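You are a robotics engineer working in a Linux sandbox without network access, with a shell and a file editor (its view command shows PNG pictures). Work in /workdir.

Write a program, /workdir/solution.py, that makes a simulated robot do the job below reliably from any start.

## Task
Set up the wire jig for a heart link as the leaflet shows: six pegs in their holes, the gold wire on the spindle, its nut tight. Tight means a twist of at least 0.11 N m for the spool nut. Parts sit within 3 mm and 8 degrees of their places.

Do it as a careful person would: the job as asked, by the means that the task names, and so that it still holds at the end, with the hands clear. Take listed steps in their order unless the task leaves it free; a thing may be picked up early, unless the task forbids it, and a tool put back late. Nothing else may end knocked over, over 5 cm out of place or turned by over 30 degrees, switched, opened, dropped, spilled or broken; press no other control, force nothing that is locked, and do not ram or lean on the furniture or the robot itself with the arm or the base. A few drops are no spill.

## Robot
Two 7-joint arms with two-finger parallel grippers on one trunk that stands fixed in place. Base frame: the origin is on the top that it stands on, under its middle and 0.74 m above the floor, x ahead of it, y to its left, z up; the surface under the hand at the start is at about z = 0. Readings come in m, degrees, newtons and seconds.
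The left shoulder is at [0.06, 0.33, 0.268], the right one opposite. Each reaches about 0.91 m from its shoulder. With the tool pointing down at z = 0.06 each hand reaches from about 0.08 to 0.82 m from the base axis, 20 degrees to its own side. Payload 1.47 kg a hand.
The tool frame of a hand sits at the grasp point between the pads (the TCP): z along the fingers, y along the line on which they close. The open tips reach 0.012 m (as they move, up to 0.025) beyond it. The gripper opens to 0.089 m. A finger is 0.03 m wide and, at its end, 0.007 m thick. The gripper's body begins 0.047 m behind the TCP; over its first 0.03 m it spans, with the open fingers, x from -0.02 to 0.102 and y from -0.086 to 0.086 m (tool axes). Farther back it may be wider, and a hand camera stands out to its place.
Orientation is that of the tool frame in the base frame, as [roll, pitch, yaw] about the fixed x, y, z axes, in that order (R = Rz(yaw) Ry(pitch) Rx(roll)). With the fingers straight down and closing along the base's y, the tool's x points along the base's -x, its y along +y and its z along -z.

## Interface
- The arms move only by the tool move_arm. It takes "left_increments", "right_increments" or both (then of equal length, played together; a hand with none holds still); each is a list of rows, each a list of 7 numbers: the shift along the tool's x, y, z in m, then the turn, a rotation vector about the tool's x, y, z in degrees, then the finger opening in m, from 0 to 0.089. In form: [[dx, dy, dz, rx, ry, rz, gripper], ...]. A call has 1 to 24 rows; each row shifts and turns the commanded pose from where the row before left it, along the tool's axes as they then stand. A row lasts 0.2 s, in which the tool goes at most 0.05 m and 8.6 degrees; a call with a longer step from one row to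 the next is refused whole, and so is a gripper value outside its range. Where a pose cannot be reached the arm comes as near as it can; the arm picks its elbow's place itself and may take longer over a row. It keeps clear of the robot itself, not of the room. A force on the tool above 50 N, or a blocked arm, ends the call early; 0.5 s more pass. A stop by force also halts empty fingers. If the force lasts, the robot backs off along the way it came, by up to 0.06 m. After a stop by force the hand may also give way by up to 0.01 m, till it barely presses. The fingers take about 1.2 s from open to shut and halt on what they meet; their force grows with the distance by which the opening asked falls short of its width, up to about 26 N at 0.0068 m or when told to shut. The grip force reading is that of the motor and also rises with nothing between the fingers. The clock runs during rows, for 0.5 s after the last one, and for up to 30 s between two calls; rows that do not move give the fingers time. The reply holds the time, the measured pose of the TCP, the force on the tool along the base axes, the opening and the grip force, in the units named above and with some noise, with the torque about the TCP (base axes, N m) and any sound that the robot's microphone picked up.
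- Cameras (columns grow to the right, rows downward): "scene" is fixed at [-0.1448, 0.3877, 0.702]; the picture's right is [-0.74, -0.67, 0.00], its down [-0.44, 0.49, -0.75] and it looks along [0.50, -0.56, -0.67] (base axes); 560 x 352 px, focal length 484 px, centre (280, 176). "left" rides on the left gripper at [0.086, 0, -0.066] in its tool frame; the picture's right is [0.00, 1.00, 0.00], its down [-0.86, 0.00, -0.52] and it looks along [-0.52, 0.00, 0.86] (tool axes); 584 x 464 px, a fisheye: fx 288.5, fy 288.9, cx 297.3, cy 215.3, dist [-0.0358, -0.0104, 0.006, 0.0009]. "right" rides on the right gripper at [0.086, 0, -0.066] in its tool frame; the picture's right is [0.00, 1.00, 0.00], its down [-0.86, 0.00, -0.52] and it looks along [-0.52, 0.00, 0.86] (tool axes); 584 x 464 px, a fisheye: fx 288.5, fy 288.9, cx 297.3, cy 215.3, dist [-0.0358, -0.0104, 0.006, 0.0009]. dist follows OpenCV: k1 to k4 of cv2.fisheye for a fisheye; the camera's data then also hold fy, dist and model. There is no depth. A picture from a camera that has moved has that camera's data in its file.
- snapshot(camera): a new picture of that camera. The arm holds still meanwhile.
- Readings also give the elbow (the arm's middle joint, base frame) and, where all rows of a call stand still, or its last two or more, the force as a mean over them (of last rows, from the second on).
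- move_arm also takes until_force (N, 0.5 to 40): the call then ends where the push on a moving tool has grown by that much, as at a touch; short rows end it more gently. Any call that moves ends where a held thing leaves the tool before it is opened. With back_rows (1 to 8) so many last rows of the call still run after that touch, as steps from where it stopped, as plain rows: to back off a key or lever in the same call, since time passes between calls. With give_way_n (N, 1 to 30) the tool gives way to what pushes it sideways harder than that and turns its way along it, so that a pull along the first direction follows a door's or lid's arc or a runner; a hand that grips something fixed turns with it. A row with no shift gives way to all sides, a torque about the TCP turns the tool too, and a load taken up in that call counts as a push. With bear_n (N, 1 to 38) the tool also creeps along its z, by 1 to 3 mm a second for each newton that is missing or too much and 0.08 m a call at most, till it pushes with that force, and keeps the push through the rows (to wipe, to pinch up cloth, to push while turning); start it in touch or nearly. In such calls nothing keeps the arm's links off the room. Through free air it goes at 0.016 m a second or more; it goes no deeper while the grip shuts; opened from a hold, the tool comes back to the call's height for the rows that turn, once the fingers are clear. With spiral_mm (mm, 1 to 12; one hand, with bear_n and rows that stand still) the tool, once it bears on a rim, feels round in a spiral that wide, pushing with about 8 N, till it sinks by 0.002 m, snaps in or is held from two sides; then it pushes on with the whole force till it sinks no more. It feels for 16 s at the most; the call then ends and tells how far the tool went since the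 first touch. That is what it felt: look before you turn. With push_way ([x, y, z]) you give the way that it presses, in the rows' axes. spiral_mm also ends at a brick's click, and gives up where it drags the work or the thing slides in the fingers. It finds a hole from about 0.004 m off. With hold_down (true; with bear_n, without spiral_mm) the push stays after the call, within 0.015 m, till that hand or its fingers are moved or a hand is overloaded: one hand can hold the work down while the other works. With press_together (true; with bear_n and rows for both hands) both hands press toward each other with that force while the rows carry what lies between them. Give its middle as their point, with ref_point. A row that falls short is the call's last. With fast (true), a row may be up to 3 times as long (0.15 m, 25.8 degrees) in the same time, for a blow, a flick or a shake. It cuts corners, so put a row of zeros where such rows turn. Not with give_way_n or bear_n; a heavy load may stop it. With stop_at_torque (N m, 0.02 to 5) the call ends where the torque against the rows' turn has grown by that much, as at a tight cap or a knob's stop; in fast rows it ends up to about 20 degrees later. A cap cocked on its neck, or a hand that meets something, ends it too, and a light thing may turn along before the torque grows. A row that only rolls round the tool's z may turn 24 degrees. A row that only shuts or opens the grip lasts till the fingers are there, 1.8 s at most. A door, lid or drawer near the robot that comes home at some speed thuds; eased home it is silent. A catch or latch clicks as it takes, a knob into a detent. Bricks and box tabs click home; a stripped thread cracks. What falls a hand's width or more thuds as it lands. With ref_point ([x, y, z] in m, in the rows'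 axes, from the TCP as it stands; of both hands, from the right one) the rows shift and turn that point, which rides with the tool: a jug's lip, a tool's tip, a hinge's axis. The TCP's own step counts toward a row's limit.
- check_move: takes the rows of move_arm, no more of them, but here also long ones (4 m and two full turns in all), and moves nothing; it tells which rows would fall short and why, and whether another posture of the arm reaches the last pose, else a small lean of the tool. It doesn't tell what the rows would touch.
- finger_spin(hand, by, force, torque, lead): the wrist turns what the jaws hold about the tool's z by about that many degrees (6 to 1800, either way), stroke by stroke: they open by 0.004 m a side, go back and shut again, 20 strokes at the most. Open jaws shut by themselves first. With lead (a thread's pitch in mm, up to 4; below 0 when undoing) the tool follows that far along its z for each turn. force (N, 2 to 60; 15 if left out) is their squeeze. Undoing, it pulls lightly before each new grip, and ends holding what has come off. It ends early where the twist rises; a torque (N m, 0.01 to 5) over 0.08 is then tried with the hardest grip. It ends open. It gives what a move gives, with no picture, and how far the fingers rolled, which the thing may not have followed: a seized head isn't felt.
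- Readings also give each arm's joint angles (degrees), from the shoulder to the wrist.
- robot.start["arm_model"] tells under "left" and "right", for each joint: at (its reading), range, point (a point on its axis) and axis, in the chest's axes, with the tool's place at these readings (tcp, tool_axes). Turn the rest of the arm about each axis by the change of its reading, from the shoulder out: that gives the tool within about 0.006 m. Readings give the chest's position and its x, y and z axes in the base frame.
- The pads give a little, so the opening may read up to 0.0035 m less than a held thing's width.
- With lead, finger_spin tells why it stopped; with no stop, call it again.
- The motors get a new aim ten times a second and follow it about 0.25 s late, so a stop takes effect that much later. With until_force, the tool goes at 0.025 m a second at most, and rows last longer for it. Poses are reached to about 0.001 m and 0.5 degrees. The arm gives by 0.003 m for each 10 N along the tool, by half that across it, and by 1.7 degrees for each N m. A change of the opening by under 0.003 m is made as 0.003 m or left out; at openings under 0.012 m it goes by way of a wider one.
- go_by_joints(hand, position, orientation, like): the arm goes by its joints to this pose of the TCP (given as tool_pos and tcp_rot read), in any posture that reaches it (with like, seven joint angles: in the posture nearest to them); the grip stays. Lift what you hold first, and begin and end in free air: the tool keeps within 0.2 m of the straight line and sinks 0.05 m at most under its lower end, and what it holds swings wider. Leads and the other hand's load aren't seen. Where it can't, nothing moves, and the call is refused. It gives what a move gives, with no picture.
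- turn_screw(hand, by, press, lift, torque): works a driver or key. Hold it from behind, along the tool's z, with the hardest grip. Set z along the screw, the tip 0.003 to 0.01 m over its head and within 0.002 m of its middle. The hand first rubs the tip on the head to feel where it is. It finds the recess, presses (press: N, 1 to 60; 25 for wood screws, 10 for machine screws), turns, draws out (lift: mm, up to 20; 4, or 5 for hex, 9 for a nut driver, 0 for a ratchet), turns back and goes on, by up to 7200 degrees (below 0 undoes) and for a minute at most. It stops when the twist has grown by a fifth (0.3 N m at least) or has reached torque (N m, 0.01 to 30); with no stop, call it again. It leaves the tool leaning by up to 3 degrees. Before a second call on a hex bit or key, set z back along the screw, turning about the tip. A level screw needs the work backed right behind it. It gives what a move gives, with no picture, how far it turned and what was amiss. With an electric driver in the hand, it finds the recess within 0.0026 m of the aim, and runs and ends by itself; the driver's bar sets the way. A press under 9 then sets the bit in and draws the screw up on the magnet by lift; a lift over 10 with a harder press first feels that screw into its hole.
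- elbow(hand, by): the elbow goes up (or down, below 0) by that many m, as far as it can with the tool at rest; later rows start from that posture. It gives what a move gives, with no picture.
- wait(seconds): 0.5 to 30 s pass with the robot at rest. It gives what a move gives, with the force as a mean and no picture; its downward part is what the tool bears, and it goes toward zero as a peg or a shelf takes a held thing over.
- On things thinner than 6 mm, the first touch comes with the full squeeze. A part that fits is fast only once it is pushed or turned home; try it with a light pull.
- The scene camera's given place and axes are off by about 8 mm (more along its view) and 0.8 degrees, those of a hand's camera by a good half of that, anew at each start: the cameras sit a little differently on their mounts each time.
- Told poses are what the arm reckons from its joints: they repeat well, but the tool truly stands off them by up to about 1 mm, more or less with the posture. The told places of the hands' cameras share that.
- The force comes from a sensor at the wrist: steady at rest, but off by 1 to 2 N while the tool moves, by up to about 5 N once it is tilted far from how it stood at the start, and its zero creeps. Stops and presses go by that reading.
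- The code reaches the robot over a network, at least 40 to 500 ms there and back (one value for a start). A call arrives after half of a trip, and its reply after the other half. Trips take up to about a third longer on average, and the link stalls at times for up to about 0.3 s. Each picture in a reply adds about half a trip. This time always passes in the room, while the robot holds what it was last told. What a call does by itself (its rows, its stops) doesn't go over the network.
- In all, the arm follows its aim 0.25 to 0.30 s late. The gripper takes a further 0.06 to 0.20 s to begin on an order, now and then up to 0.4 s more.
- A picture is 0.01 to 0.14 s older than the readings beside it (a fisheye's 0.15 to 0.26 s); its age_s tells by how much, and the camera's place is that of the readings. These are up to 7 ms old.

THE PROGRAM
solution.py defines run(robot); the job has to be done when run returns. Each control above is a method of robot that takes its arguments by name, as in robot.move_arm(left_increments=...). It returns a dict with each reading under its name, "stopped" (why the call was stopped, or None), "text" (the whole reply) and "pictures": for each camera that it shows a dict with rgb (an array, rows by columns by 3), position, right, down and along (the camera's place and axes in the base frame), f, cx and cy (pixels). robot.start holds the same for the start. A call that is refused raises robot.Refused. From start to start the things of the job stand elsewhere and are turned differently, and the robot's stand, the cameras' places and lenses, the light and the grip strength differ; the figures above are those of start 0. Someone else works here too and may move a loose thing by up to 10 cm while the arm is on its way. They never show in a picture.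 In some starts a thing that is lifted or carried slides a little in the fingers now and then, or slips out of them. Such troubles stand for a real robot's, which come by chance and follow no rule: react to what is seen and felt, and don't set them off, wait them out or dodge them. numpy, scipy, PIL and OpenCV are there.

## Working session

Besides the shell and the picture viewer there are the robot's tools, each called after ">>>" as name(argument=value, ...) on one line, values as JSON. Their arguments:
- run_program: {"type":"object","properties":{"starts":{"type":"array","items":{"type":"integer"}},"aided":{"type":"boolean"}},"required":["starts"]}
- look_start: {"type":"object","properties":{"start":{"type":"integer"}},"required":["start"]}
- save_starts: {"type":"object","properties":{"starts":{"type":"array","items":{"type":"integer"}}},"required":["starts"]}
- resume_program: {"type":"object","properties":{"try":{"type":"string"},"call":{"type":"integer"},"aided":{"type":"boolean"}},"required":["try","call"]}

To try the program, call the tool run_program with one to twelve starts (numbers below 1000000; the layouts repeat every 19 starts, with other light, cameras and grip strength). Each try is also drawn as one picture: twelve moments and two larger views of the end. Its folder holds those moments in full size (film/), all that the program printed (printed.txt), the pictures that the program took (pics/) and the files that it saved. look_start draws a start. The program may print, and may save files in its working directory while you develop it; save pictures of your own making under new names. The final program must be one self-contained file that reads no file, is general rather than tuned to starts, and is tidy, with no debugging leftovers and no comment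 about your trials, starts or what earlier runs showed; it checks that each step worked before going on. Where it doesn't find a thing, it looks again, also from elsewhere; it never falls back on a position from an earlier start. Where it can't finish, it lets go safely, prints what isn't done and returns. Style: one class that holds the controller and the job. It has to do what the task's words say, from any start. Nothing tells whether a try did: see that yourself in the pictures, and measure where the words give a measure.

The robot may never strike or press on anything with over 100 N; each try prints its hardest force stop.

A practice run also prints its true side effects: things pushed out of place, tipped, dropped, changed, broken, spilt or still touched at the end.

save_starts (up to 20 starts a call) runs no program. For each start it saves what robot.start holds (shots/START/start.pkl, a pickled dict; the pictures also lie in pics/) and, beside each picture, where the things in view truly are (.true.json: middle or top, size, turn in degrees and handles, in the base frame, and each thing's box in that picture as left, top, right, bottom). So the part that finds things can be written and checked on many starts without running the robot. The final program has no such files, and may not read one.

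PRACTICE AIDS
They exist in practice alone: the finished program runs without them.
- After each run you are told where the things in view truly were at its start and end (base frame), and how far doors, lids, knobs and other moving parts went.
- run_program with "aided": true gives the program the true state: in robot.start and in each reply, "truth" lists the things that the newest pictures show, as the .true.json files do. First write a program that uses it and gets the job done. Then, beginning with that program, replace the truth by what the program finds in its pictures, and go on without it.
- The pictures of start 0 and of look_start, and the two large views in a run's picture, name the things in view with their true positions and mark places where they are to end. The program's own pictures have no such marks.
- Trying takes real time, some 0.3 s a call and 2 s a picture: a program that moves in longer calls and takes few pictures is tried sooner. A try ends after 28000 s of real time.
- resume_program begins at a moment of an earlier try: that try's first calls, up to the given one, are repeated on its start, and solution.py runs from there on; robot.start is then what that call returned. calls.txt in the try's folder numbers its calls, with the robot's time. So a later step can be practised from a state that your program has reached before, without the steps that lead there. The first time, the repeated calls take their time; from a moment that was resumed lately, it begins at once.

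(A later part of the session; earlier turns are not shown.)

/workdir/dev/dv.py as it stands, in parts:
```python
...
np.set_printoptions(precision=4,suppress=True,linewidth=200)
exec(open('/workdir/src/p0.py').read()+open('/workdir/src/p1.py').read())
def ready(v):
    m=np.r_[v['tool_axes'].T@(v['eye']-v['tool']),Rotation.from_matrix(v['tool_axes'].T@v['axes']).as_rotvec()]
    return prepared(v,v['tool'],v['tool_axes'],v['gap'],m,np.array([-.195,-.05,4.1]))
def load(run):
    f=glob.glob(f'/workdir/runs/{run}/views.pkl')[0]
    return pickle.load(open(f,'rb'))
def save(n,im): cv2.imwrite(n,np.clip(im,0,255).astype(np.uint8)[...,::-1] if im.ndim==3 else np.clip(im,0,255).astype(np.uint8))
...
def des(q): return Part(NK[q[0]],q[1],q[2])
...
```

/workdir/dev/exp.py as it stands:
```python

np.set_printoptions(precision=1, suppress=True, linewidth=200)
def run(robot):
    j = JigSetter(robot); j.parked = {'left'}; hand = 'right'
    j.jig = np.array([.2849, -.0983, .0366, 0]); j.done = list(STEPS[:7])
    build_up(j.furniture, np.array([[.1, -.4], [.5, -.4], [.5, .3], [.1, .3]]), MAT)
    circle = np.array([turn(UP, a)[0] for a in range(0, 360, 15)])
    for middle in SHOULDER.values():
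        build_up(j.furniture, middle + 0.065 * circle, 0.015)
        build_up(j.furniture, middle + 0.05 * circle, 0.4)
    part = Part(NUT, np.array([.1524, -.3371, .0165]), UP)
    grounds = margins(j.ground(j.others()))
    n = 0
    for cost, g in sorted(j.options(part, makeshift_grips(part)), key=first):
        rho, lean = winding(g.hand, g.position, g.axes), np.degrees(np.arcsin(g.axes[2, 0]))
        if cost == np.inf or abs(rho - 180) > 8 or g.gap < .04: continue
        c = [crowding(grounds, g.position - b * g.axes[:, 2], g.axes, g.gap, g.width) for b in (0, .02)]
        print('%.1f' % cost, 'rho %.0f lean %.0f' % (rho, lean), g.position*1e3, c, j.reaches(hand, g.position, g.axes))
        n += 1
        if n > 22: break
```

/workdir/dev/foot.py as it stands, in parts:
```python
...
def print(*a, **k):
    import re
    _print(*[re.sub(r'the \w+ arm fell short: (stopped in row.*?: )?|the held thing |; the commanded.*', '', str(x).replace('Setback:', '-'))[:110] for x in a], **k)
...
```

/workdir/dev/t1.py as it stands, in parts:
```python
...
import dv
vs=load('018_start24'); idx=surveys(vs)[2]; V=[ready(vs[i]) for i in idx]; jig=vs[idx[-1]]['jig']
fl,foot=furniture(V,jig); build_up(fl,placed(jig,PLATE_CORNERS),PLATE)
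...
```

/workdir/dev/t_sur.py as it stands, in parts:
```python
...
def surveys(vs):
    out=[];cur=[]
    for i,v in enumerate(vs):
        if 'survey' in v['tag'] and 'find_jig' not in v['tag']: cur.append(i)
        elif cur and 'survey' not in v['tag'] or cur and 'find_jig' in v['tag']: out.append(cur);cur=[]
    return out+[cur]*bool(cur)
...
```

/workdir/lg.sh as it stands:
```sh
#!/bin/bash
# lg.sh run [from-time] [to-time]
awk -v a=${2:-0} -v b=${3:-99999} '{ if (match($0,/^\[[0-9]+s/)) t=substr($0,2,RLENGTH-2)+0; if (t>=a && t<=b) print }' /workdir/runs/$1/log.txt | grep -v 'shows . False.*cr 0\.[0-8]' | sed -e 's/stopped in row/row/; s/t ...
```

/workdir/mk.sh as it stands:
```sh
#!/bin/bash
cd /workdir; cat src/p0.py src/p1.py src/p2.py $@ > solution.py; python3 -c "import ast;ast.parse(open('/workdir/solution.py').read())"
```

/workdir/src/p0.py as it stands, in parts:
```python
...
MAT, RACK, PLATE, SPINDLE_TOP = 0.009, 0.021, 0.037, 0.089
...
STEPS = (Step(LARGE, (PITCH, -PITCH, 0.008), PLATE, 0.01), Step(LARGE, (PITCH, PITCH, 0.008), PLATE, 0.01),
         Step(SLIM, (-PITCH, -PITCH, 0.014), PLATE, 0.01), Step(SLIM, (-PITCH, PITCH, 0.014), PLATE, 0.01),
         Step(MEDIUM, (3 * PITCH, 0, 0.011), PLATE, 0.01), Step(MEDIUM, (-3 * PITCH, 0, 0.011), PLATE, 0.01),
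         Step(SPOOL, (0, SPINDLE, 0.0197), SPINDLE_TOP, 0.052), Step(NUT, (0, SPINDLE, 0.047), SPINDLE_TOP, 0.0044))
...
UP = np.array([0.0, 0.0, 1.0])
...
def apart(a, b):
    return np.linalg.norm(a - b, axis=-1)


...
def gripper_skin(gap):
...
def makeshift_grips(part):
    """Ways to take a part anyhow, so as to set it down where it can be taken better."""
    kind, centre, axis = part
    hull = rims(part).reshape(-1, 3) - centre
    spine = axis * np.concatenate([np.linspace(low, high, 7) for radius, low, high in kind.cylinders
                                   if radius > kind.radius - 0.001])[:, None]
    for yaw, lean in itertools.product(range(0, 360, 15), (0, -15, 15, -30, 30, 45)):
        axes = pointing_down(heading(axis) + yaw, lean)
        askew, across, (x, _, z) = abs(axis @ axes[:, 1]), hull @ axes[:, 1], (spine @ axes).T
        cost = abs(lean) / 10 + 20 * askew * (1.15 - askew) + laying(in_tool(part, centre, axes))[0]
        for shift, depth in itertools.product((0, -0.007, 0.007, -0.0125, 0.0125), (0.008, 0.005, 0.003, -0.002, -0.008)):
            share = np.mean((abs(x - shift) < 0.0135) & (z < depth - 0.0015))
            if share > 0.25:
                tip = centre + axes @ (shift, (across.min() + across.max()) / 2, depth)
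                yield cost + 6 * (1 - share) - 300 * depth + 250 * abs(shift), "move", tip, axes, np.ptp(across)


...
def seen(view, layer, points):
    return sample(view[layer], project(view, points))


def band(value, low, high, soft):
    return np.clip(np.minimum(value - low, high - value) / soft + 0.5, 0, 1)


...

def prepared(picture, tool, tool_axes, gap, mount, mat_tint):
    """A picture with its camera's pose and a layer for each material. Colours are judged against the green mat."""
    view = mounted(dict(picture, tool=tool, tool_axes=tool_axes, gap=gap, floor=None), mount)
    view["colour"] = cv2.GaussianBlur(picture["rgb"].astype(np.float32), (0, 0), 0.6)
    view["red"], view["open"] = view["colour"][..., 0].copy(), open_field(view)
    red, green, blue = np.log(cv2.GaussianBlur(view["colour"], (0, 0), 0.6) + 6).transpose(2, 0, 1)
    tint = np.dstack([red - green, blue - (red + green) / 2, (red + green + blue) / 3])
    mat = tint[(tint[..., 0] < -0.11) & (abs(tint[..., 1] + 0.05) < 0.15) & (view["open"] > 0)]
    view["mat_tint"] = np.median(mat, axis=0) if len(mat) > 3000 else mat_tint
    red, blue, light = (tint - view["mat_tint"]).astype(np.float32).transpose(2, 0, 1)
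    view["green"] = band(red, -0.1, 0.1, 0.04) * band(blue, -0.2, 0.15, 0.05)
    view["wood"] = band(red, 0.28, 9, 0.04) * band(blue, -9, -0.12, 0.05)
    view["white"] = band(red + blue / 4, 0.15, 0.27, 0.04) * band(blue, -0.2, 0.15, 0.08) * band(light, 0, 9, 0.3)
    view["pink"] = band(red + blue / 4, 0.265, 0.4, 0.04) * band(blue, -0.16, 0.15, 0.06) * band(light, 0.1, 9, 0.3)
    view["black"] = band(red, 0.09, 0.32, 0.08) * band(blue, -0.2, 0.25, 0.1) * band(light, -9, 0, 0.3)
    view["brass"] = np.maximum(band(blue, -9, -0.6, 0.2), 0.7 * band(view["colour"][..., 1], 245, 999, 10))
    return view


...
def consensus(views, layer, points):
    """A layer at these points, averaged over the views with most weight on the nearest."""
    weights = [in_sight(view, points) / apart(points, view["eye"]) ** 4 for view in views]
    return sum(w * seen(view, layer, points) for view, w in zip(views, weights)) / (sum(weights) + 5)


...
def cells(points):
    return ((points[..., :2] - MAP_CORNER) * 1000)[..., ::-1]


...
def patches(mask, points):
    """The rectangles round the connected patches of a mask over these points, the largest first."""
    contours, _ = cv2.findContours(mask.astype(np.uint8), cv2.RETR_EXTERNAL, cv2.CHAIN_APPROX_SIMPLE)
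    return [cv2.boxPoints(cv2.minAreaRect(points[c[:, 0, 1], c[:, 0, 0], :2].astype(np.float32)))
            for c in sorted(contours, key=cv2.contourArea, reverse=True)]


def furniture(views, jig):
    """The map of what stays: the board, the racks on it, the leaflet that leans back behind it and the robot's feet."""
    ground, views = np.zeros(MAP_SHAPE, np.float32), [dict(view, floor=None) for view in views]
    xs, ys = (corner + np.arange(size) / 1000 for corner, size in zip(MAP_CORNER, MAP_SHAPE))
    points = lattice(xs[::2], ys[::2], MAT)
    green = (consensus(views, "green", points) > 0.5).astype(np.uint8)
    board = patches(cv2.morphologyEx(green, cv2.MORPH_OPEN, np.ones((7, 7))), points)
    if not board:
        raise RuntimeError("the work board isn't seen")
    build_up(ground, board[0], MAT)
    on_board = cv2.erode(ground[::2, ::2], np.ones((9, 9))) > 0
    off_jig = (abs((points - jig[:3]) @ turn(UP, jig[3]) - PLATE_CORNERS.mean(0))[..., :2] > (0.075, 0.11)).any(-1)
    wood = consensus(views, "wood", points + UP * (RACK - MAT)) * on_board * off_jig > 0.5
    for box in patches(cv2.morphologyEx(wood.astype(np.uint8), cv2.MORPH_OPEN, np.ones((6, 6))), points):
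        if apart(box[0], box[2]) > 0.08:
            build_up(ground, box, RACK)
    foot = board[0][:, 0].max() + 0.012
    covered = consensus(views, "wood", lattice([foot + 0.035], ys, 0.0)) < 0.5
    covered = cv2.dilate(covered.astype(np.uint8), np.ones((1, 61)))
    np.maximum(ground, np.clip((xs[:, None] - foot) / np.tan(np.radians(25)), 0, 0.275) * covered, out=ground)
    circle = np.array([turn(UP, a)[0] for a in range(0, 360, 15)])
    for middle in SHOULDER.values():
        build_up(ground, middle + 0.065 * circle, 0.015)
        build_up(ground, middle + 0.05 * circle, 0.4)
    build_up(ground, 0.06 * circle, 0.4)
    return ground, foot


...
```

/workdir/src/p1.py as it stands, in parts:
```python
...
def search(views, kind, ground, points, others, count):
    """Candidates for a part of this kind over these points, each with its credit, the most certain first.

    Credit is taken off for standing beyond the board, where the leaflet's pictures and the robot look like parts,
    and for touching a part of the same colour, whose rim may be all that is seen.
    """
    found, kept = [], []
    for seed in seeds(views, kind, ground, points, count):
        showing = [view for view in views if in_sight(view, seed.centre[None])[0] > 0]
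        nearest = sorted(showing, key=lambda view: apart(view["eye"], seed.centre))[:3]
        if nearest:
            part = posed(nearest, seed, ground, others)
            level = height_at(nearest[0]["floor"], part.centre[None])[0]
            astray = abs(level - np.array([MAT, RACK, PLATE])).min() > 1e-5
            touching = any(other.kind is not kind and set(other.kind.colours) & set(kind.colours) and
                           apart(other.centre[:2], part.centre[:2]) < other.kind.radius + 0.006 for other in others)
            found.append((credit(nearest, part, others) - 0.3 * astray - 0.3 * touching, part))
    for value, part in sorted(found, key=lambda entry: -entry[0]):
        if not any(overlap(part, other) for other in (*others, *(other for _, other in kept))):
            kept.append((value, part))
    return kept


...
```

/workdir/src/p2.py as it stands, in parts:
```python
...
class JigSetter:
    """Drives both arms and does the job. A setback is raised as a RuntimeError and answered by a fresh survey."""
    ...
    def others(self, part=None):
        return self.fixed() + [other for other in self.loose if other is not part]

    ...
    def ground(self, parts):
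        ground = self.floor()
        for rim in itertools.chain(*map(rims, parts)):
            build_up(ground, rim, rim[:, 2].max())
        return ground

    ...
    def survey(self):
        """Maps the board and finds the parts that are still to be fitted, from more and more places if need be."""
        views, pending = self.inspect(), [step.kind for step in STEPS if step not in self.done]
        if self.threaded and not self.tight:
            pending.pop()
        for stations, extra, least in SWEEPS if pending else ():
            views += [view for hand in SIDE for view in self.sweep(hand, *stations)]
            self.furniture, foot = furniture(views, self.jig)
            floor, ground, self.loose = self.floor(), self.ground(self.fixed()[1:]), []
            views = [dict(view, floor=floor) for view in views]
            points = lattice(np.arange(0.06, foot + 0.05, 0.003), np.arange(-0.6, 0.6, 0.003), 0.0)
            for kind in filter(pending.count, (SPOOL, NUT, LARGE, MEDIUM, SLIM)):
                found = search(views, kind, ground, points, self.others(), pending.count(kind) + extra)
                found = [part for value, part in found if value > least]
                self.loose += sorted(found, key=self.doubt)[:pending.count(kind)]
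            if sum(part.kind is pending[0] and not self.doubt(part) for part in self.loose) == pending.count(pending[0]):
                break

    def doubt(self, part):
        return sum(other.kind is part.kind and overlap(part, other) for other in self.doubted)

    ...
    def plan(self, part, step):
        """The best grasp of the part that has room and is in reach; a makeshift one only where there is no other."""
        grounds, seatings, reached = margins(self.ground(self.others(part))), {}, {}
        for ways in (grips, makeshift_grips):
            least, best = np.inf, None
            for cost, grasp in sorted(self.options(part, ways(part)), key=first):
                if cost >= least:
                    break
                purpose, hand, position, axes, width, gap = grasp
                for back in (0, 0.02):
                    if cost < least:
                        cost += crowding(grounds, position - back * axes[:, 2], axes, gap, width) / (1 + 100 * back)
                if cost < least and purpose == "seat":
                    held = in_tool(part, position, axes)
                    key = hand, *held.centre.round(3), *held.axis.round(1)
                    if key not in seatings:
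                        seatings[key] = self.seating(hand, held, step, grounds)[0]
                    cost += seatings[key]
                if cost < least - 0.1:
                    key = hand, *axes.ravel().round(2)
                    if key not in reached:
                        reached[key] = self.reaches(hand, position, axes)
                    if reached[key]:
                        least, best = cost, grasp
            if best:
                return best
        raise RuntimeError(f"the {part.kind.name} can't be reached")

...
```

```bash
cd /workdir && python3 - <<'E'
s=open('src/p0.py').read()
s=s.replace('''    view["wood"] = band(red, 0.28, 9, 0.04) * band(blue, -9, -0.12, 0.05)
''','''    view["wood"] = band(red, 0.28, 9, 0.04) * band(blue, -0.65, -0.12, 0.05)
''')
open('src/p0.py','w').write(s)
E
cd dev && cat > t_rack.py <<'E'
from t_sur import *
import dv
pa=dv.patches
def spy(m,p):
    r=pa(m,p); spy.all.append(r); return r
dv.patches=spy
for r in ['018_start24','018_start19']+[x.split('/')[-2] for x in sorted(glob.glob('/workdir/runs/01[01]*/views.pkl'))]:
    vs=load(r)
    for idx in surveys(vs)[:2]:
        spy.all=[]; V=[ready(vs[i]) for i in idx]; jig=vs[idx[-1]]['jig']; fl,foot=furniture(V,jig)
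        bx=[b for b in spy.all[1] if apart(b[0],b[2])>.04]
        c=bx[0].mean(0); t=np.log(consensus(V,'colour',np.r_[c+(.006,.02),RACK][None].repeat(3,0))[0]+6) if 0 else np.log(seen(min(V,key=lambda v:apart(v['eye'][:2],c)),'colour',np.r_[c+(.006,.02),RACK][None])[0]+6)
        print(r,len(V),'foot %.3f'%foot,[(b.mean(0)*1e3).round().astype(int).tolist()+sorted(np.round([apart(b[0],b[1])*1e3,apart(b[1],b[2])*1e3]).astype(int).tolist()) for b in bx],'blue %.2f'%(t[2]-(t[0]+t[1])/2-V[0]['mat_tint'][1]), 'leaflet', ((fl[int((foot+.1)*1000)]>0.05).sum()))
E
python3 t_rack.py
```

```text
018_start24 9 foot 0.508 [[292, 165, 28, 158], [372, 165, 28, 158], [471, -194, 26, 32]] blue -0.42 leaflet 901
018_start24 9 foot 0.508 [[292, 165, 28, 158], [372, 165, 28, 158], [474, -193, 32, 34]] blue -0.41 leaflet 902
018_start19 9 foot 0.460 [[244, 113, 28, 162], [323, 116, 26, 156]] blue -0.31 leaflet 879
018_start19 23 foot 0.460 [[244, 116, 28, 156], [323, 117, 26, 154]] blue -0.31 leaflet 562
010_start1 9 foot 0.508 [[372, 165, 28, 158], [292, 165, 28, 158]] blue -0.42 leaflet 916
010_start1 9 foot 0.508 [[372, 166, 28, 160], [292, 165, 28, 158]] blue -0.42 leaflet 917
010_start2 9 foot 0.512 [[292, 116, 28, 156], [372, 116, 28, 156]] blue -0.49 leaflet 935
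010_start2 9 foot 0.512 [[372, 116, 28, 156], [292, 116, 28, 156]] blue -0.42 leaflet 939
011_start0 9 foot 0.460 [[244, 113, 28, 158], [322, 117, 28, 154]] blue -0.38 leaflet 876
011_start0 9 foot 0.463 [[244, 113, 28, 158], [322, 116, 28, 156]] blue -0.39 leaflet 869
011_start11 9 foot 0.508 [[372, 165, 28, 158], [292, 153, 28, 134]] blue -0.45 leaflet 891
011_start11 9 foot 0.508 [[372, 166, 28, 156], [292, 154, 28, 136]] blue -0.45 leaflet 895
011_start14 9 foot 0.508 [[293, 166, 26, 156], [372, 126, 28, 76], [372, 206, 28, 76]] blue -0.33 leaflet 888
011_start14 9 foot 0.508 [[294, 166, 28, 156], [372, 126, 28, 76], [372, 207, 28, 74]] blue -0.33 leaflet 885
011_start3 9 foot 0.460 [[243, 214, 30, 160], [322, 216, 28, 164]] blue -0.48 leaflet 999
011_start3 9 foot 0.460 [[244, 213, 28, 162], [322, 215, 28, 162]] blue -0.45 leaflet 1001
011_start4 9 foot 0.461 [[243, 315, 30, 154], [322, 273, 28, 82], [321, 356, 26, 76]] blue -0.47 leaflet 938
011_start4 9 foot 0.461 [[242, 312, 28, 160], [321, 273, 26, 82], [321, 356, 26, 76]] blue -0.47 leaflet 940
011_start5 9 foot 0.510 [[372, 166, 28, 156], [293, 166, 26, 156], [469, -196, 26, 32]] blue -0.36 leaflet 887
011_start5 9 foot 0.511 [[372, 166, 28, 156], [292, 166, 28, 156]] blue -0.36 leaflet 888
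011_start7 9 foot 0.460 [[243, 263, 30, 166], [322, 263, 28, 162]] blue -0.49 leaflet 990
011_start7 9 foot 0.460 [[243, 263, 30, 162], [322, 263, 28, 162]] blue -0.51 leaflet 997
011_start8 9 foot 0.460 [[244, 116, 28, 152], [323, 116, 26, 156]] blue -0.34 leaflet 914
011_start8 9 foot 0.460 [[244, 113, 28, 158], [323, 116, 26, 156]] blue -0.33 leaflet 921
```

```bash
cd /workdir && python3 - <<'E'
s=open('src/p0.py').read()
old=s[s.index('    wood = consensus(views, "wood", points + UP'):s.index("        if apart(box[0], box[2]) > 0.08:")]
new='''    wood = consensus(views, "wood", points + UP * (RACK - MAT)) * on_board * off_jig > 0.5
    wood = cv2.morphologyEx(wood.astype(np.uint8), cv2.MORPH_OPEN, np.ones((3, 3)))
    wood = cv2.morphologyEx(wood, cv2.MORPH_CLOSE, np.ones((9, 9)))
    for box in patches(cv2.morphologyEx(wood, cv2.MORPH_OPEN, np.ones((7, 7))), points):
'''
s=s.replace(old,new)
old=s[s.index("        for shift, depth in itertools.product((0, -0.007"):s.index("            share = np.mean((abs(x - shift)")]
new='''        for shift, less in itertools.product((0, -0.007, 0.007, -0.0125, 0.0125), (0, 0.003, 0.006, 0.012)):
            room = -hull[:, 2].min() - 0.0012 + shift * axes[2, 0] - 0.015 * abs(axes[2, 0])
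            depth = min(room / -axes[2, 2], 0.008) - less
'''
s=s.replace(old,new)
open('src/p0.py','w').write(s)
s=open('src/p1.py').read()
s=s.replace("""apart(other.centre[:2], part.centre[:2]) < other.kind.radius + 0.006 for other in others)""","""apart(other.centre[:2], part.centre[:2]) < other.kind.radius + kind.radius + 0.002
                           for other in others)""")
open('src/p1.py','w').write(s)
s=open('src/p2.py').read()
s=s.replace("""                found = [part for value, part in found if value > least]
                self.loose += sorted(found, key=self.doubt)[:pending.count(kind)]
""","""                found = [(0.25 * self.doubt(part) - value, part) for value, part in found if value > least]
                self.loose += [part for _, part in sorted(found, key=first)[:pending.count(kind)]]
""")
s=s.replace("""                    key = hand, *axes.ravel().round(2)
""","""                    key = hand, *axes.ravel().round(2), *(position[:2] // 0.005)
""")
open('src/p2.py','w').write(s)
E
cd dev; python3 t_rack.py; cd ..; ./mk.sh dev/exp.py
```

```text
018_start24 9 foot 0.508 [[290, 163, 28, 158], [370, 163, 28, 158], [471, -195, 34, 34]] blue -0.41 leaflet 901
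018_start24 9 foot 0.508 [[290, 163, 28, 158], [370, 163, 28, 158], [471, -194, 34, 36]] blue -0.42 leaflet 902
018_start19 9 foot 0.460 [[242, 112, 28, 160], [321, 114, 26, 156]] blue -0.33 leaflet 879
018_start19 23 foot 0.460 [[242, 114, 28, 156], [321, 115, 26, 154]] blue -0.33 leaflet 562
010_start1 9 foot 0.508 [[370, 163, 28, 158], [290, 163, 28, 158]] blue -0.43 leaflet 916
010_start1 9 foot 0.508 [[370, 163, 28, 158], [290, 163, 28, 158]] blue -0.42 leaflet 917
010_start2 9 foot 0.512 [[370, 114, 28, 156], [290, 114, 28, 156]] blue -0.43 leaflet 935
010_start2 9 foot 0.512 [[370, 114, 28, 156], [290, 114, 28, 156]] blue -0.42 leaflet 939
011_start0 9 foot 0.460 [[242, 111, 28, 158], [320, 115, 28, 154]] blue -0.40 leaflet 876
011_start0 9 foot 0.463 [[242, 111, 28, 158], [320, 114, 28, 156]] blue -0.40 leaflet 869
011_start11 9 foot 0.508 [[290, 163, 28, 158], [370, 163, 28, 158]] blue -0.42 leaflet 891
011_start11 9 foot 0.508 [[290, 164, 28, 156], [370, 164, 28, 156]] blue -0.40 leaflet 895
011_start14 9 foot 0.508 [[370, 164, 28, 156], [291, 164, 26, 156]] blue -0.38 leaflet 888
011_start14 9 foot 0.508 [[292, 163, 28, 158], [370, 164, 28, 156]] blue -0.33 leaflet 885
011_start3 9 foot 0.460 [[241, 212, 30, 160], [320, 214, 28, 164]] blue -0.49 leaflet 999
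011_start3 9 foot 0.460 [[241, 211, 30, 162], [320, 213, 28, 162]] blue -0.47 leaflet 1001
011_start4 9 foot 0.461 [[241, 311, 30, 158], [320, 311, 28, 162], [414, 175, 28, 30]] blue -0.48 leaflet 938
011_start4 9 foot 0.461 [[240, 310, 28, 160], [319, 311, 26, 162], [414, 175, 28, 30]] blue -0.49 leaflet 940
011_start5 9 foot 0.510 [[370, 164, 28, 156], [291, 164, 26, 156], [472, -197, 30, 36]] blue -0.38 leaflet 887
011_start5 9 foot 0.511 [[370, 164, 28, 156], [290, 164, 28, 156], [472, -197, 30, 36]] blue -0.38 leaflet 888
011_start7 9 foot 0.460 [[241, 261, 30, 166], [320, 261, 28, 162]] blue -0.50 leaflet 990
011_start7 9 foot 0.460 [[241, 261, 30, 162], [320, 261, 28, 162]] blue -0.49 leaflet 997
011_start8 9 foot 0.460 [[242, 114, 28, 152], [321, 114, 26, 156]] blue -0.35 leaflet 914
011_start8 9 foot 0.460 [[242, 111, 28, 158], [321, 114, 26, 156], [413, -227, 26, 34]] blue -0.35 leaflet 921
```

>>> resume_program(try="018_start19", call=354)

```text
start 19: the program ran to its end; ended at 524 s after 7 calls; force stops 0; side effects: none; picture: runs/021_start19/film.png
truly, at the start (base frame, m): large peg middle [0.235, 0.001, 0.022], turned -156.0 degrees; large peg middle [0.417, -0.067, 0.022], turned -140.0 degrees; slim peg middle [0.32, 0.115, 0.03], turned -90.0 degrees; slim peg middle [0.24, 0.17, 0.03], turned -90.0 degrees; medium peg middle [0.364, 0.159, 0.025], turned 45.0 degrees; medium peg middle [0.357, 0.104, 0.025], turned -18.0 degrees; jig spool middle [0.331, -0.279, 0.029], turned -52.0 degrees; spool nut middle [0.152, -0.336, 0.017], turned 31.0 degrees; leaflet middle [0.569, -0.152, 0.133], turned -91.0 degrees; wire jig middle [0.285, -0.13, 0.049], turned -90.0 degrees; work board middle [0.3, -0.13, 0.011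], turned -90.0 degrees
truly, at the end (base frame, m): large peg middle [0.299, -0.084, 0.04], turned -155.0 degrees; large peg middle [0.299, -0.112, 0.04], turned -94.0 degrees; slim peg middle [0.271, -0.084, 0.046], turned 14.0 degrees; slim peg middle [0.271, -0.112, 0.046], turned 121.0 degrees; medium peg middle [0.243, -0.098, 0.043], turned 150.0 degrees; medium peg middle [0.327, -0.098, 0.043], turned -93.0 degrees; jig spool middle [0.285, -0.192, 0.057], turned -68.0 degrees; spool nut middle [0.152, -0.336, 0.017], turned 31.0 degrees; wire jig middle [0.285, -0.13, 0.049], turned -90.0 degrees; work board middle [0.3, -0.13, 0.011], turned -90.0 degrees
8.4 rho 184 lean -30 [ 157.4 -337.1   39.2] [0.0, 0.0] False
9.2 rho 184 lean -30 [ 151.1 -337.1   39.2] [0.0, 0.0] False
10.0 rho 184 lean -30 [ 165.5 -337.1   39.2] [0.0, 0.0] True
10.0 rho 184 lean -30 [ 152.6 -337.1   41.8] [0.0, 0.0] False
10.9 rho 184 lean -30 [ 158.9 -337.1   41.8] [0.0, 0.0] False
12.5 rho 184 lean -30 [ 154.1 -337.1   44.4] [0.0, 0.0] False
13.4 rho 184 lean -30 [ 160.4 -337.1   44.4] [0.0, 0.0] False
```

```bash
cd /workdir && ./mk.sh dev/foot.py
```

```text
(no output)
```

>>> run_program(starts=[19,24], aided=true)

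```text
start 19: the program ran to its end; ended at 808 s after 477 calls; force stops 0; side effects: none; picture: runs/022_start19/film.png
truly, at the start (base frame, m): large peg middle [0.235, 0.001, 0.022], turned -156.0 degrees; large peg middle [0.417, -0.067, 0.022], turned -140.0 degrees; slim peg middle [0.32, 0.115, 0.03], turned -90.0 degrees; slim peg middle [0.24, 0.17, 0.03], turned -90.0 degrees; medium peg middle [0.364, 0.159, 0.025], turned 45.0 degrees; medium peg middle [0.357, 0.104, 0.025], turned -18.0 degrees; jig spool middle [0.331, -0.279, 0.029], turned -52.0 degrees; spool nut middle [0.152, -0.336, 0.017], turned 31.0 degrees; leaflet middle [0.569, -0.152, 0.133], turned -91.0 degrees; wire jig middle [0.285, -0.13, 0.049], turned -90.0 degrees; work board middle [0.3, -0.13, 0.011], turned -90.0 degrees
truly, at the end (base frame, m): large peg middle [0.299, -0.084, 0.04], turned -156.0 degrees; large peg middle [0.299, -0.113, 0.04], turned -95.0 degrees; slim peg middle [0.271, -0.084, 0.046], turned 14.0 degrees; slim peg middle [0.271, -0.113, 0.046], turned 104.0 degrees; medium peg middle [0.243, -0.098, 0.043], turned 149.0 degrees; medium peg middle [0.327, -0.099, 0.043], turned -94.0 degrees; jig spool middle [0.284, -0.192, 0.057], turned -68.0 degrees; spool nut middle [0.284, -0.192, 0.085], turned -16.0 degrees; wire jig middle [0.284, -0.13, 0.049], turned -90.0 degrees; work board middle [0.3, -0.13, 0.011], turned -90.0 degrees; leaflet middle [0.569, -0.152, 0.133], turned -91.0 degrees
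The jig is set up and its nut is tight.
time 807.7 views 77 cpu 66

start 24: the program ran to its end; ended at 1089 s after 603 calls; force stops 0; side effects: none; picture: runs/022_start24/film.png
truly, at the start (base frame, m): large peg middle [0.397, 0.059, 0.022], turned -51.0 degrees; large peg middle [0.449, -0.069, 0.022], turned -33.0 degrees; slim peg middle [0.37, 0.165, 0.03], turned -90.0 degrees; slim peg middle [0.29, 0.22, 0.03], turned -90.0 degrees; medium peg middle [0.313, 0.164, 0.025], turned -11.0 degrees; medium peg middle [0.427, 0.148, 0.025], turned 124.0 degrees; jig spool middle [0.463, -0.18, 0.029], turned 103.0 degrees; spool nut middle [0.192, -0.325, 0.012], turned -59.0 degrees; wire jig middle [0.335, -0.08, 0.049], turned -90.0 degrees; work board middle [0.35, -0.08, 0.011], turned -90.0 degrees; leaflet middle [0.615, -0.101, 0.133], turned -90.0 degrees
truly, at the end (base frame, m): large peg middle [0.349, -0.062, 0.04], turned -137.0 degrees; large peg middle [0.349, -0.034, 0.04], turned -13.0 degrees; slim peg middle [0.321, -0.062, 0.046], turned 60.0 degrees; slim peg middle [0.321, -0.034, 0.046], turned 30.0 degrees; medium peg middle [0.377, -0.048, 0.043], turned -86.0 degrees; medium peg middle [0.293, -0.048, 0.043], turned -131.0 degrees; jig spool middle [0.335, -0.142, 0.057], turned 74.0 degrees; spool nut middle [0.335, -0.142, 0.085], turned 98.0 degrees; wire jig middle [0.335, -0.08, 0.049], turned -90.0 degrees; work board middle [0.35, -0.08, 0.011], turned -90.0 degrees
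- the large peg isn't where it was seen.
- the spool nut isn't seen in the fingers.
The jig is set up and its nut is tight.
time 1088.5 views 109 cpu 114
```

```bash
cd /workdir; ./lg.sh 022_start24 120 260 | cut -c1-150;  ./lg.sh 022_start24 690 | cut -c1-150; echo; ./lg.sh 022_start19 510 | cut -c1-150
```

```text
[123s v21] survey 10 views cpu 29 done [] jig [335.2 -47.7 36.7 -0.] 
 spool [463. -179.9 28.6] t0 err[0. 0.1 -0.4] tt0
 spool nut [192.9 -324.7 12.4] t51 err[0.9 0.3 0.4] tt49
 large peg [397.1 58.7 27.] t0 err[0.1 -0.3 0.] tt0
 large peg [448.9 -68.9 27.] t0 err[-0.1 0.1 -0.] tt0
 medium peg [427.3 148. 30.] t0 err[0.3 0. 0.] tt0
 medium peg [313.1 163.6 30.] t0 err[0.1 -0.4 0.] tt0
 slim peg [370.4 164.9 35.] t0 err[0.4 -0.1 -0.] tt0
 slim peg [290.2 219.4 35.] t0 err[0.2 -0.6 -0.] tt0
[123s v21] STEP 0 large peg
[154s v22] plan large peg [449.1 -68.8 27.] t0 err[0.1 0.2 0.] tt0 -> seat right rho 251 lean 0 gap 38 
[160s v23] SETBACK the large peg isn't where it was seen do/do/fetch/pick_up/close_look
[222s v33] survey 10 views cpu 30 done [] jig [335.1 -47.6 36.7 0.] 
 spool [463.1 -179.7 28.6] t0 err[0.1 0.3 -0.4] tt0
 spool nut [193. -324.8 12.8] t51 err[1. 0.2 0.8] tt49
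 large peg [397. 59. 27.1] t0 err[-0. -0. 0.1] tt0
 large peg [472.9 0.7 20.] t90 err[0.6 -0.2 0.] tt90
 medium peg [427. 147.9 30.] t0 err[-0. -0.1 0.] tt0
 medium peg [312.3 163.5 30.] t0 err[-0.7 -0.5 0.] tt0
 slim peg [370.1 164.7 35.] t0 err[0.1 -0.3 -0.] tt0
 slim peg [290. 219.5 35.] t0 err[-0. -0.5 -0.] tt0
[222s v33] STEP 0 large peg
[253s v34] plan large peg [397. 58.9 27.] t0 err[-0. -0.1 0.] tt0 -> seat left rho 129 lean 0 gap 38 
[258s v35] plan large peg [396.9 59. 27.] t0 err[-0.1 0. 0.] tt0 -> seat left rho 129 lean 0 gap 38 
[696s v83] close right spool nut [396.7 -315.7 22.8] t90 err[0.7 0.3 -0.2] tt90 gap 18.9 local [-18.8 0.2 16.6]
[718s v85] close left spool nut [369.6 1.2 239.2] t90 err[-0.4 0.2 0.2] tt90 gap 27.3 local [-0.1 0.1 22.4]
[740s v86] in_hand lost
[740s v86] SETBACK the spool nut isn't seen in the fingers do/do/seat/bring/in_hand/in_hand
[743s v86] stop left [335.9 -141.1 150.4] [-0.3, 0.0, -0.1] row 1 (left hand): the held thing left the tool; the comman | 
[809s v96] survey 10 views cpu 7 done [0, 1, 2, 3, 4, 5, 6] jig [335.1 -47.7 36.7 -0.] 
 spool nut [372.9 -191.7 22.6] t90 err[-0.1 -0.7 -0.4] tt90
[809s v96] STEP 7 spool nut
[817s v97] plan spool nut [372.4 -191.1 22.6] t90 err[-0.6 -0.1 -0.4] tt90 -> pass right rho 65 lean 0 gap 43 
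[827s v98] plan spool nut [372.6 -191. 22.7] t90 err[-0.4 -0. -0.3] tt90 -> pass right rho 64 lean 0 gap 43 
[838s v99] close right spool nut [372.6 -191. 22.9] t90 err[-0.4 -0. -0.1] tt90 gap 17.6 local [-17.6 0.4 16.6]
[859s v101] close left spool nut [369.6 1.4 240.6] t90 err[-0.4 1.4 0.6] tt90 gap 27.5 local [-0.2 0.3 23.3]
[880s v102] in_hand d [-0.2 0. 0.] ang 0.1 cr 1.68 foot 122.5 err[0. 0.4 1.] tt0
[884s v103] in_hand d [-0.1 0. 0.] ang -0.2 cr 1.65 foot 95.1 err[-0.5 -0.1 0.7] tt0
[891s v103] stop left [335.1 -141.1 116.5] [-0.7, -0.4, 0.4] row 3 (left hand): touch
[1051s v103] tighten True dz -8.8
[1054s v104] shows 7 True [0.3 -0.8 0.9] t 1 cr 1.70
[1080s v108] shows 7 0.006 True [-0.6 -0.1 -2.1] t 3 cr 1.25

[512s v63] shows 6 True [0.5 0. -0.3] t 0 cr 1.70
[512s v63] STEP 7 spool nut
[521s v64] plan spool nut [152.3 -337.3 16.5] t0 err[0.3 -1.3 -0.5] tt0 -> move right rho 179 lean -30 gap 43 no 20
[535s v65] plan spool nut [152.4 -336.6 16.4] t0 err[0.4 -0.6 -0.6] tt0 -> move right rho 175 lean -30 gap 43 no 15
[553s v66] close right spool nut [152.4 -336.5 16.4] t0 err[0.4 -0.5 -0.6] tt0 gap 27.1 local [0.4 -0.2 26.9]
[567s v66] stop right [332.7 -345. 40.] [0.4, -0.4, 0.4] row 5 (right hand): touch
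[571s v66] put_down spool nut [319.6 -345. 16.5] t0 no 15
[578s v67] plan spool nut [319.3 -344.8 16.5] t0 err[0.3 0.2 -0.5] tt0 -> seat right rho 288 lean 0 gap 43 
[585s v68] plan spool nut [319. -344.6 16.4] t0 err[0. 0.4 -0.6] tt0 -> seat right rho 288 lean 0 gap 43 
[598s v69] close right spool nut [319.1 -344.6 16.4] t0 err[0.1 0.4 -0.6] tt0 gap 28.1 local [0.2 -0.1 22.4]
[606s v70] in_hand d [-0.1 0. -0.] ang 0.2 cr 1.71 foot 121.7 err[-0.3 0.1 -0.8] tt0
[611s v71] in_hand d [-0.3 0. -0.] ang 0.2 cr 1.67 foot 94.5 err[0.2 -0.3 0.] tt1
[617s v71] stop right [284.7 -191.9 113.9] [1.0, 0.2, -2.5] row 3 (right hand): touch
[770s v71] tighten True dz -6.8
[773s v72] shows 7 True [-0.7 -1.1 1.6] t 1 cr 1.77
[799s v76] shows 7 0.006 False [-0.5 -0.4 -1.1] t 1 cr 1.11
```

>>> run_program(starts=[45,46,52,55], aided=true)

```text
start 45: the program ran to its end; ended at 1513 s after 826 calls; force stops 0; side effects: none; picture: runs/023_start45/film.png
truly, at the start (base frame, m): large peg middle [0.392, 0.151, 0.022], turned -90.0 degrees; large peg middle [0.273, 0.24, 0.02], turned 91.0 degrees; slim peg middle [0.32, 0.265, 0.03], turned -90.0 degrees; slim peg middle [0.24, 0.32, 0.03], turned -90.0 degrees; medium peg middle [0.373, 0.368, 0.025], turned 70.0 degrees; medium peg middle [0.273, 0.353, 0.025], turned 123.0 degrees; jig spool middle [0.287, -0.15, 0.029], turned 71.0 degrees; spool nut middle [0.166, -0.234, 0.017], turned 120.0 degrees; leaflet middle [0.57, 0.02, 0.133], turned -90.0 degrees; wire jig middle [0.285, 0.02, 0.049], turned -90.0 degrees; work board middle [0.3, 0.02, 0.011], turned -90.0 degrees
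truly, at the end (base frame, m): large peg middle [0.299, 0.038, 0.04], turned -165.0 degrees; large peg middle [0.299, 0.066, 0.04], turned -103.0 degrees; slim peg middle [0.271, 0.038, 0.046], turned 45.0 degrees; slim peg middle [0.271, 0.066, 0.046], turned 159.0 degrees; medium peg middle [0.243, 0.052, 0.043], turned 27.0 degrees; medium peg middle [0.326, 0.052, 0.043], turned 47.0 degrees; jig spool middle [0.284, -0.042, 0.057], turned 51.0 degrees; spool nut middle [0.284, -0.042, 0.085], turned 86.0 degrees; teal t-shirt middle [0.137, -0.77, 0.022], its own corners (two of the hem, then the upper outer ends) [[0.087, -0.793, 0.003], [0.141, -0.764, 0.002], [0.17, -0.832, 0.001], [0.093, -0.655, 0.002]], the middle of its top edge [0.182, -0.735, 0.002], 22% lying open
- left the tool
- left the tool
- left the tool
The jig is set up and its nut is tight.
time 1512.9 views 135 cpu 193

start 46: the program ran to its end; ended at 873 s after 484 calls; force stops 0; side effects: none; picture: runs/023_start46/film.png
truly, at the start (base frame, m): large peg middle [0.327, 0.014, 0.02], turned -180.0 degrees; large peg middle [0.248, 0.015, 0.022], turned -177.0 degrees; slim peg middle [0.32, 0.115, 0.03], turned -90.0 degrees; slim peg middle [0.24, 0.17, 0.03], turned -90.0 degrees; medium peg middle [0.399, 0.207, 0.025], turned 123.0 degrees; medium peg middle [0.303, 0.253, 0.025], turned -67.0 degrees; jig spool middle [0.401, -0.211, 0.029], turned 75.0 degrees; spool nut middle [0.193, -0.32, 0.017], turned -109.0 degrees; wire jig middle [0.285, -0.13, 0.049], turned -90.0 degrees; leaflet middle [0.565, -0.163, 0.133], turned -90.0 degrees; work board middle [0.3, -0.13, 0.011], turned -90.0 degrees
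truly, at the end (base frame, m): large peg middle [0.299, -0.084, 0.04], turned -136.0 degrees; large peg middle [0.299, -0.112, 0.04], turned 78.0 degrees; slim peg middle [0.271, -0.112, 0.046], turned 29.0 degrees; slim peg middle [0.271, -0.084, 0.046], turned 60.0 degrees; medium peg middle [0.327, -0.098, 0.043], turned 48.0 degrees; medium peg middle [0.243, -0.098, 0.043], turned 37.0 degrees; jig spool middle [0.285, -0.192, 0.057], turned 60.0 degrees; spool nut middle [0.285, -0.192, 0.085], turned -160.0 degrees; wire jig middle [0.285, -0.13, 0.049], turned -90.0 degrees; leaflet middle [0.565, -0.163, 0.133], turned -90.0 degrees; work board middle [0.3, -0.13, 0.011], turned -90.0 degrees
The jig is set up and its nut is tight.
time 873.1 views 82 cpu 94

start 52: the program ran to its end; ended at 931 s after 520 calls; force stops 0; side effects: none; picture: runs/023_start52/film.png
truly, at the start (base frame, m): large peg middle [0.277, 0.068, 0.022], turned -175.0 degrees; large peg middle [0.452, 0.025, 0.022], turned -54.0 degrees; slim peg middle [0.37, 0.165, 0.03], turned -90.0 degrees; slim peg middle [0.29, 0.22, 0.03], turned -90.0 degrees; medium peg middle [0.402, 0.218, 0.025], turned 46.0 degrees; medium peg middle [0.454, 0.228, 0.025], turned -73.0 degrees; jig spool middle [0.383, -0.243, 0.029], turned -151.0 degrees; spool nut middle [0.187, -0.36, 0.009], turned 28.0 degrees; wire jig middle [0.335, -0.08, 0.049], turned -90.0 degrees; work board middle [0.35, -0.08, 0.011], turned -90.0 degrees; leaflet middle [0.62, -0.08, 0.133], turned -90.0 degrees
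truly, at the end (base frame, m): large peg middle [0.348, -0.062, 0.04], turned 110.0 degrees; large peg middle [0.349, -0.034, 0.04], turned -31.0 degrees; slim peg middle [0.32, -0.062, 0.046], turned 30.0 degrees; slim peg middle [0.321, -0.034, 0.046], turned 30.0 degrees; medium peg middle [0.376, -0.048, 0.043], turned 15.0 degrees; medium peg middle [0.293, -0.048, 0.043], turned 31.0 degrees; jig spool middle [0.334, -0.142, 0.057], turned -166.0 degrees; spool nut middle [0.334, -0.142, 0.085], turned 33.0 degrees; wire jig middle [0.334, -0.08, 0.049], turned -90.0 degrees; work board middle [0.35, -0.08, 0.011], turned -90.0 degrees
- the fingers didn't close on the large peg.
The jig is set up and its nut is tight.
time 930.6 views 92 cpu 126

start 55: the program ran to its end; ended at 874 s after 513 calls; force stops 0; side effects: none; picture: runs/023_start55/film.png
truly, at the start (base frame, m): large peg middle [0.364, -0.221, 0.022], turned -94.0 degrees; large peg middle [0.456, 0.1, 0.022], turned -85.0 degrees; slim peg middle [0.37, 0.165, 0.03], turned -90.0 degrees; slim peg middle [0.29, 0.22, 0.03], turned -90.0 degrees; medium peg middle [0.4, 0.287, 0.025], turned 32.0 degrees; medium peg middle [0.314, 0.309, 0.025], turned -95.0 degrees; jig spool middle [0.442, -0.302, 0.029], turned 5.0 degrees; spool nut middle [0.192, -0.315, 0.012], turned -63.0 degrees; wire jig middle [0.335, -0.08, 0.049], turned -90.0 degrees; leaflet middle [0.62, -0.08, 0.133], turned -90.0 degrees; work board middle [0.35, -0.08, 0.011], turned -90.0 degrees
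truly, at the end (base frame, m): large peg middle [0.349, -0.034, 0.04], turned 72.0 degrees; large peg middle [0.349, -0.062, 0.04], turned -159.0 degrees; slim peg middle [0.321, -0.062, 0.046], turned 60.0 degrees; slim peg middle [0.321, -0.034, 0.046], turned 31.0 degrees; medium peg middle [0.377, -0.048, 0.043], turned -42.0 degrees; medium peg middle [0.293, -0.048, 0.043], turned 10.0 degrees; jig spool middle [0.335, -0.142, 0.057], turned -10.0 degrees; spool nut middle [0.335, -0.142, 0.085], turned 31.0 degrees; wire jig middle [0.335, -0.08, 0.049], turned -90.0 degrees; work board middle [0.35, -0.08, 0.011], turned -90.0 degrees
- no spool nut is seen.
The jig is set up and its nut is tight.
time 874.2 views 91 cpu 99
```

```bash
cd /workdir && for r in 45 52 55; do echo "== $r"; ./lg.sh 023_start$r | grep -v "shows . True\|in_hand d\|touch$" | grep -B4 -A9 "SETBACK" | grep -v "^ .* t0 err.*tt0$" | cut -c1-140; done; ls -la --time-style=full-iso runs/023_start*/log.txt runs/023_start*/film.png | awk '{print $7,$9}'
```

```text
== 45
[422s v45] plan slim peg [240.6 319.9 35.] t0 err[0.6 -0.1 0.] tt0 -> seat left rho 46 lean 20 gap 24 
[431s v46] plan slim peg [240.2 319.9 35.] t0 err[0.2 -0.1 -0.] tt0 -> seat left rho 46 lean 20 gap 24 
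[444s v47] close left slim peg [240. 319.8 35.] t0 err[0. -0.2 -0.] tt0 gap 8.0 local [-1.2 -0.3 28.1]
[449s v47] stop left [351. 323.5 126.2] [0.0, 0.5, -0.1] row 3 (left hand): the held thing left the tool; the comman | 
[449s v47] SETBACK the left arm fell short: row 3 (left hand): the held thing left the tool; the commanded pose is now the measured one do/d
[511s v57] survey 10 views cpu 25 done [0, 1, 2] jig [284.8 52. 36.6 0.2] 
 slim peg [301.6 309.6 19.9] t64 err[0.3 -1.2 -2.3] tt61
[511s v57] STEP 3 slim peg
[540s v58] plan slim peg [301.4 309.8 19.8] t62 err[0.1 -1.1 -2.5] tt61 -> move left rho 185 lean -15 gap 30 
[553s v59] plan slim peg [301.2 309.8 20.5] t62 err[-0.1 -1.1 -1.9] tt61 -> move left rho 185 lean -15 gap 30 
--
[757s v76] plan medium peg [373.5 367.3 30.] t0 err[0.5 -0.7 0.] tt0 -> seat left rho 68 lean 0 gap 28 
[763s v77] plan medium peg [373.2 367.6 30.] t0 err[0.2 -0.4 -0.] tt0 -> seat left rho 68 lean 0 gap 28 
[775s v78] close left medium peg [373.3 367.8 30.] t0 err[0.3 -0.2 0.] tt0 gap 12.0 local [-0.5 -0.1 22.8]
[781s v78] stop left [252.6 69.5 127.1] [-0.1, 0.1, 0.2] row 13 (left hand): the held thing left the tool; the comma | 
[781s v78] SETBACK the left arm fell short: row 13 (left hand): the held thing left the tool; the commanded pose is now the measured one do/
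[850s v88] survey 10 views cpu 27 done [0, 1, 2, 3, 4] jig [284.8 51.9 36.8 0.3] 
 medium peg [248.7 140. 15.] t90 err[-0.3 -1. -0.] tt90
[850s v88] STEP 5 medium peg
[881s v89] plan medium peg [249.2 140.3 15.] t90 err[0.2 -1.1 0.] tt90 -> move left rho 114 lean -15 gap 49 
[890s v90] plan medium peg [248.9 140.2 15.] t90 err[-0.1 -1.1 -0.] tt90 -> move left rho 115 lean -15 gap 49 
[902s v91] close left medium peg [248.9 140.1 14.9] t90 err[-0.1 -1.1 -0.1] tt90 gap 32.3 local [11.7 4.8 19.9]
[918s v91] put_down medium peg [379.7 -135.3 15.6] t90 no 0
[930s v92] plan medium peg [375.7 -133.5 15.] t90 err[-0.5 0.2 0.] tt90 -> pass right rho 136 lean 0 gap 24 
[938s v93] plan medium peg [375.8 -133.5 15.] t90 err[-0.4 0.1 -0.] tt90 -> pass right rho 135 lean 0 gap 24 
[950s v94] close right medium peg [375.6 -133.7 15.] t90 err[-0.6 -0. -0.] tt90 gap 12.0 local [-18.9 -3.7 22.1]
[955s v94] stop right [382.7 -90. 178.2] [-0.2, -0.4, -0.1] row 4 (right hand): the held thing left the tool; the comma | 
[955s v94] SETBACK the right arm fell short: row 4 (right hand): the held thing left the tool; the commanded pose is now the measured one do
[1021s v104] survey 10 views cpu 24 done [0, 1, 2, 3, 4] jig [284.7 51.7 36.5 0.3] 
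 medium peg [359.5 -93.1 15.] t90 err[0.7 -0.5 -0.] tt90
[1021s v104] STEP 5 medium peg
[1046s v105] plan medium peg [358.7 -92.6 15.] t90 err[0. 0.2 -0.] tt90 -> move right rho 227 lean 0 gap 49 
[1051s v106] plan medium peg [358.8 -92.5 15.] t90 err[0.1 0.2 -0.] tt90 -> move right rho 227 lean 0 gap 49 
[1064s v107] close right medium peg [358.9 -92.5 14.9] t90 err[0.1 0.2 -0.1] tt90 gap 32.3 local [7.4 4.5 18.9]
[1078s v107] put_down medium peg [379.7 -136.1 15.3] t90 no 0
== 52
[198s v27] STEP 1 large peg
[203s v28] plan large peg [451.9 25. 27.] t0 err[-0.1 -0. 0.] tt0 -> seat left rho 128 lean 0 gap 38 
[208s v29] plan large peg [451.8 24.8 27.] t0 err[-0.2 -0.2 -0.] tt0 -> seat left rho 128 lean 0 gap 38 
[222s v30] close left large peg [451.9 24.9 27.] t0 err[-18.1 -52.1 2.] tt90 gap 29.9 local [0.3 0.2 21.9]
[222s v30] SETBACK the fingers didn't close on the large peg do/do/fetch/pick_up/close_on/close_on
[286s v40] survey 10 views cpu 34 done [0] jig [335. -48.3 37. 0.1] 
 spool nut [187.7 -360.8 9.3] t12 err[0.7 -0.8 0.3] tt11
 large peg [472.6 81.4 20.1] t90 err[0.9 -0.3 0.1] tt90
[286s v40] STEP 1 large peg
== 55
[456s v60] plan spool [441.9 -301.5 28.5] t0 err[-0.1 0.5 -0.5] tt0 -> seat right rho 281 lean 0 gap 68 
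[461s v61] plan spool [441.8 -301.6 28.5] t0 err[-0.2 0.4 -0.5] tt0 -> seat right rho 281 lean 0 gap 68 
[471s v62] close right spool [441.9 -301.6 28.4] t0 err[-0.1 0.4 -0.6] tt0 gap 50.5 local [-0.2 0.3 21.1]
[498s v65] STEP 7 spool nut
[498s v65] SETBACK no spool nut is seen do/do/fetch
[554s v75] survey 10 views cpu 10 done [0, 1, 2, 3, 4, 5, 6] jig [334.7 -48. 36.3 -0.] 
 spool nut [192.2 -315. 12.3] t52 err[0.2 0. 0.3] tt51
[554s v75] STEP 7 spool nut
[562s v76] plan spool nut [192.9 -315.4 12.5] t52 err[0.9 -0.4 0.5] tt51 -> move right rho 168 lean -30 gap 43 
[573s v77] plan spool nut [193.1 -315.5 12.8] t52 err[1.1 -0.5 0.8] tt51 -> move right rho 167 lean -30 gap 43 
[585s v78] close right spool nut [193.1 -315.4 12.6] t52 err[1.1 -0.4 0.6] tt51 gap 27.3 local [12.1 -0.1 17.1]
[602s v78] put_down spool nut [379.8 -285.5 23.5] t90 no 0
[607s v79] plan spool nut [380. -285.7 22.6] t90 err[1. 0.3 -0.4] tt90 -> pass right rho 172 lean 0 gap 43 
[613s v80] plan spool nut [379.9 -285.3 22.6] t90 err[0.9 0.7 -0.4] tt90 -> pass right rho 172 lean 0 gap 43 
00:00:00.000000000 runs/023_start45/film.png
17:45:58.125189837 runs/023_start45/log.txt
00:00:00.000000000 runs/023_start46/film.png
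17:25:04.669246128 runs/023_start46/log.txt
00:00:00.000000000 runs/023_start52/film.png
17:27:21.721239973 runs/023_start52/log.txt
00:00:00.000000000 runs/023_start55/film.png
17:24:45.517246988 runs/023_start55/log.txt
```

```bash
cd /workdir/dev && python3 t_sur.py 023_start55:0 && cat > t_plan.py <<'E'
from t_sur import *
exec(open('/workdir/src/p2.py').read())
# t_plan.py run view : height map with the gripper's footprint
r,n=sys.argv[1],int(sys.argv[2]); vs=load(r); idx=[s for s in surveys(vs) if s[-1]<n][-1]; V=[ready(vs[i]) for i in idx]; v=vs[n]
class R: start={}
j=JigSetter(R); j.jig=v['jig']; j.furniture,foot=furniture(V,j.jig); j.done=[STEPS[k] for k in v['done']]; j.loose=[des(p) for p in v['loose']]
j.reaches=lambda *a:True; j.wound=lambda h:180
part=j.loose[-1]; print([(p.kind.name,(p.centre*1e3).round()) for p in j.loose])
g=j.plan(part,[s for s in STEPS if s not in j.done][0]); print(g.purpose,g.hand,g.gap,(part.centre-g.position)@g.axes)
G=j.ground(j.others(part)); im=cv2.applyColorMap(np.clip(G*3000,0,255).astype(np.uint8),cv2.COLORMAP_JET)
P=g.position+gripper_skin(round(g.gap,3))@g.axes.T
for q in cells(P[P[:,2]<.04]): im[int(q[1]),int(q[0])]=255
save('/workdir/a.png',im[::-1,::-1][100:])
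E
python3 t_plan.py 023_start45 93
```

```text
023_start55 0 13 9 | spl 1.86 x0.48 | spt 1.06 x0.92 | lag 1.78 1.71 x0.82 | meg 1.60 1.48 x0.82 | slg 1.63 1.41 x1.13[192, -315, 11] 25s
[('spool', array([ 288., -151.,   29.])), ('spool nut', array([ 166., -234.,   17.])), ('medium peg', array([ 376., -134.,   15.]))]
pass right 0.024 [-0.019  -0.0035  0.0219]
```

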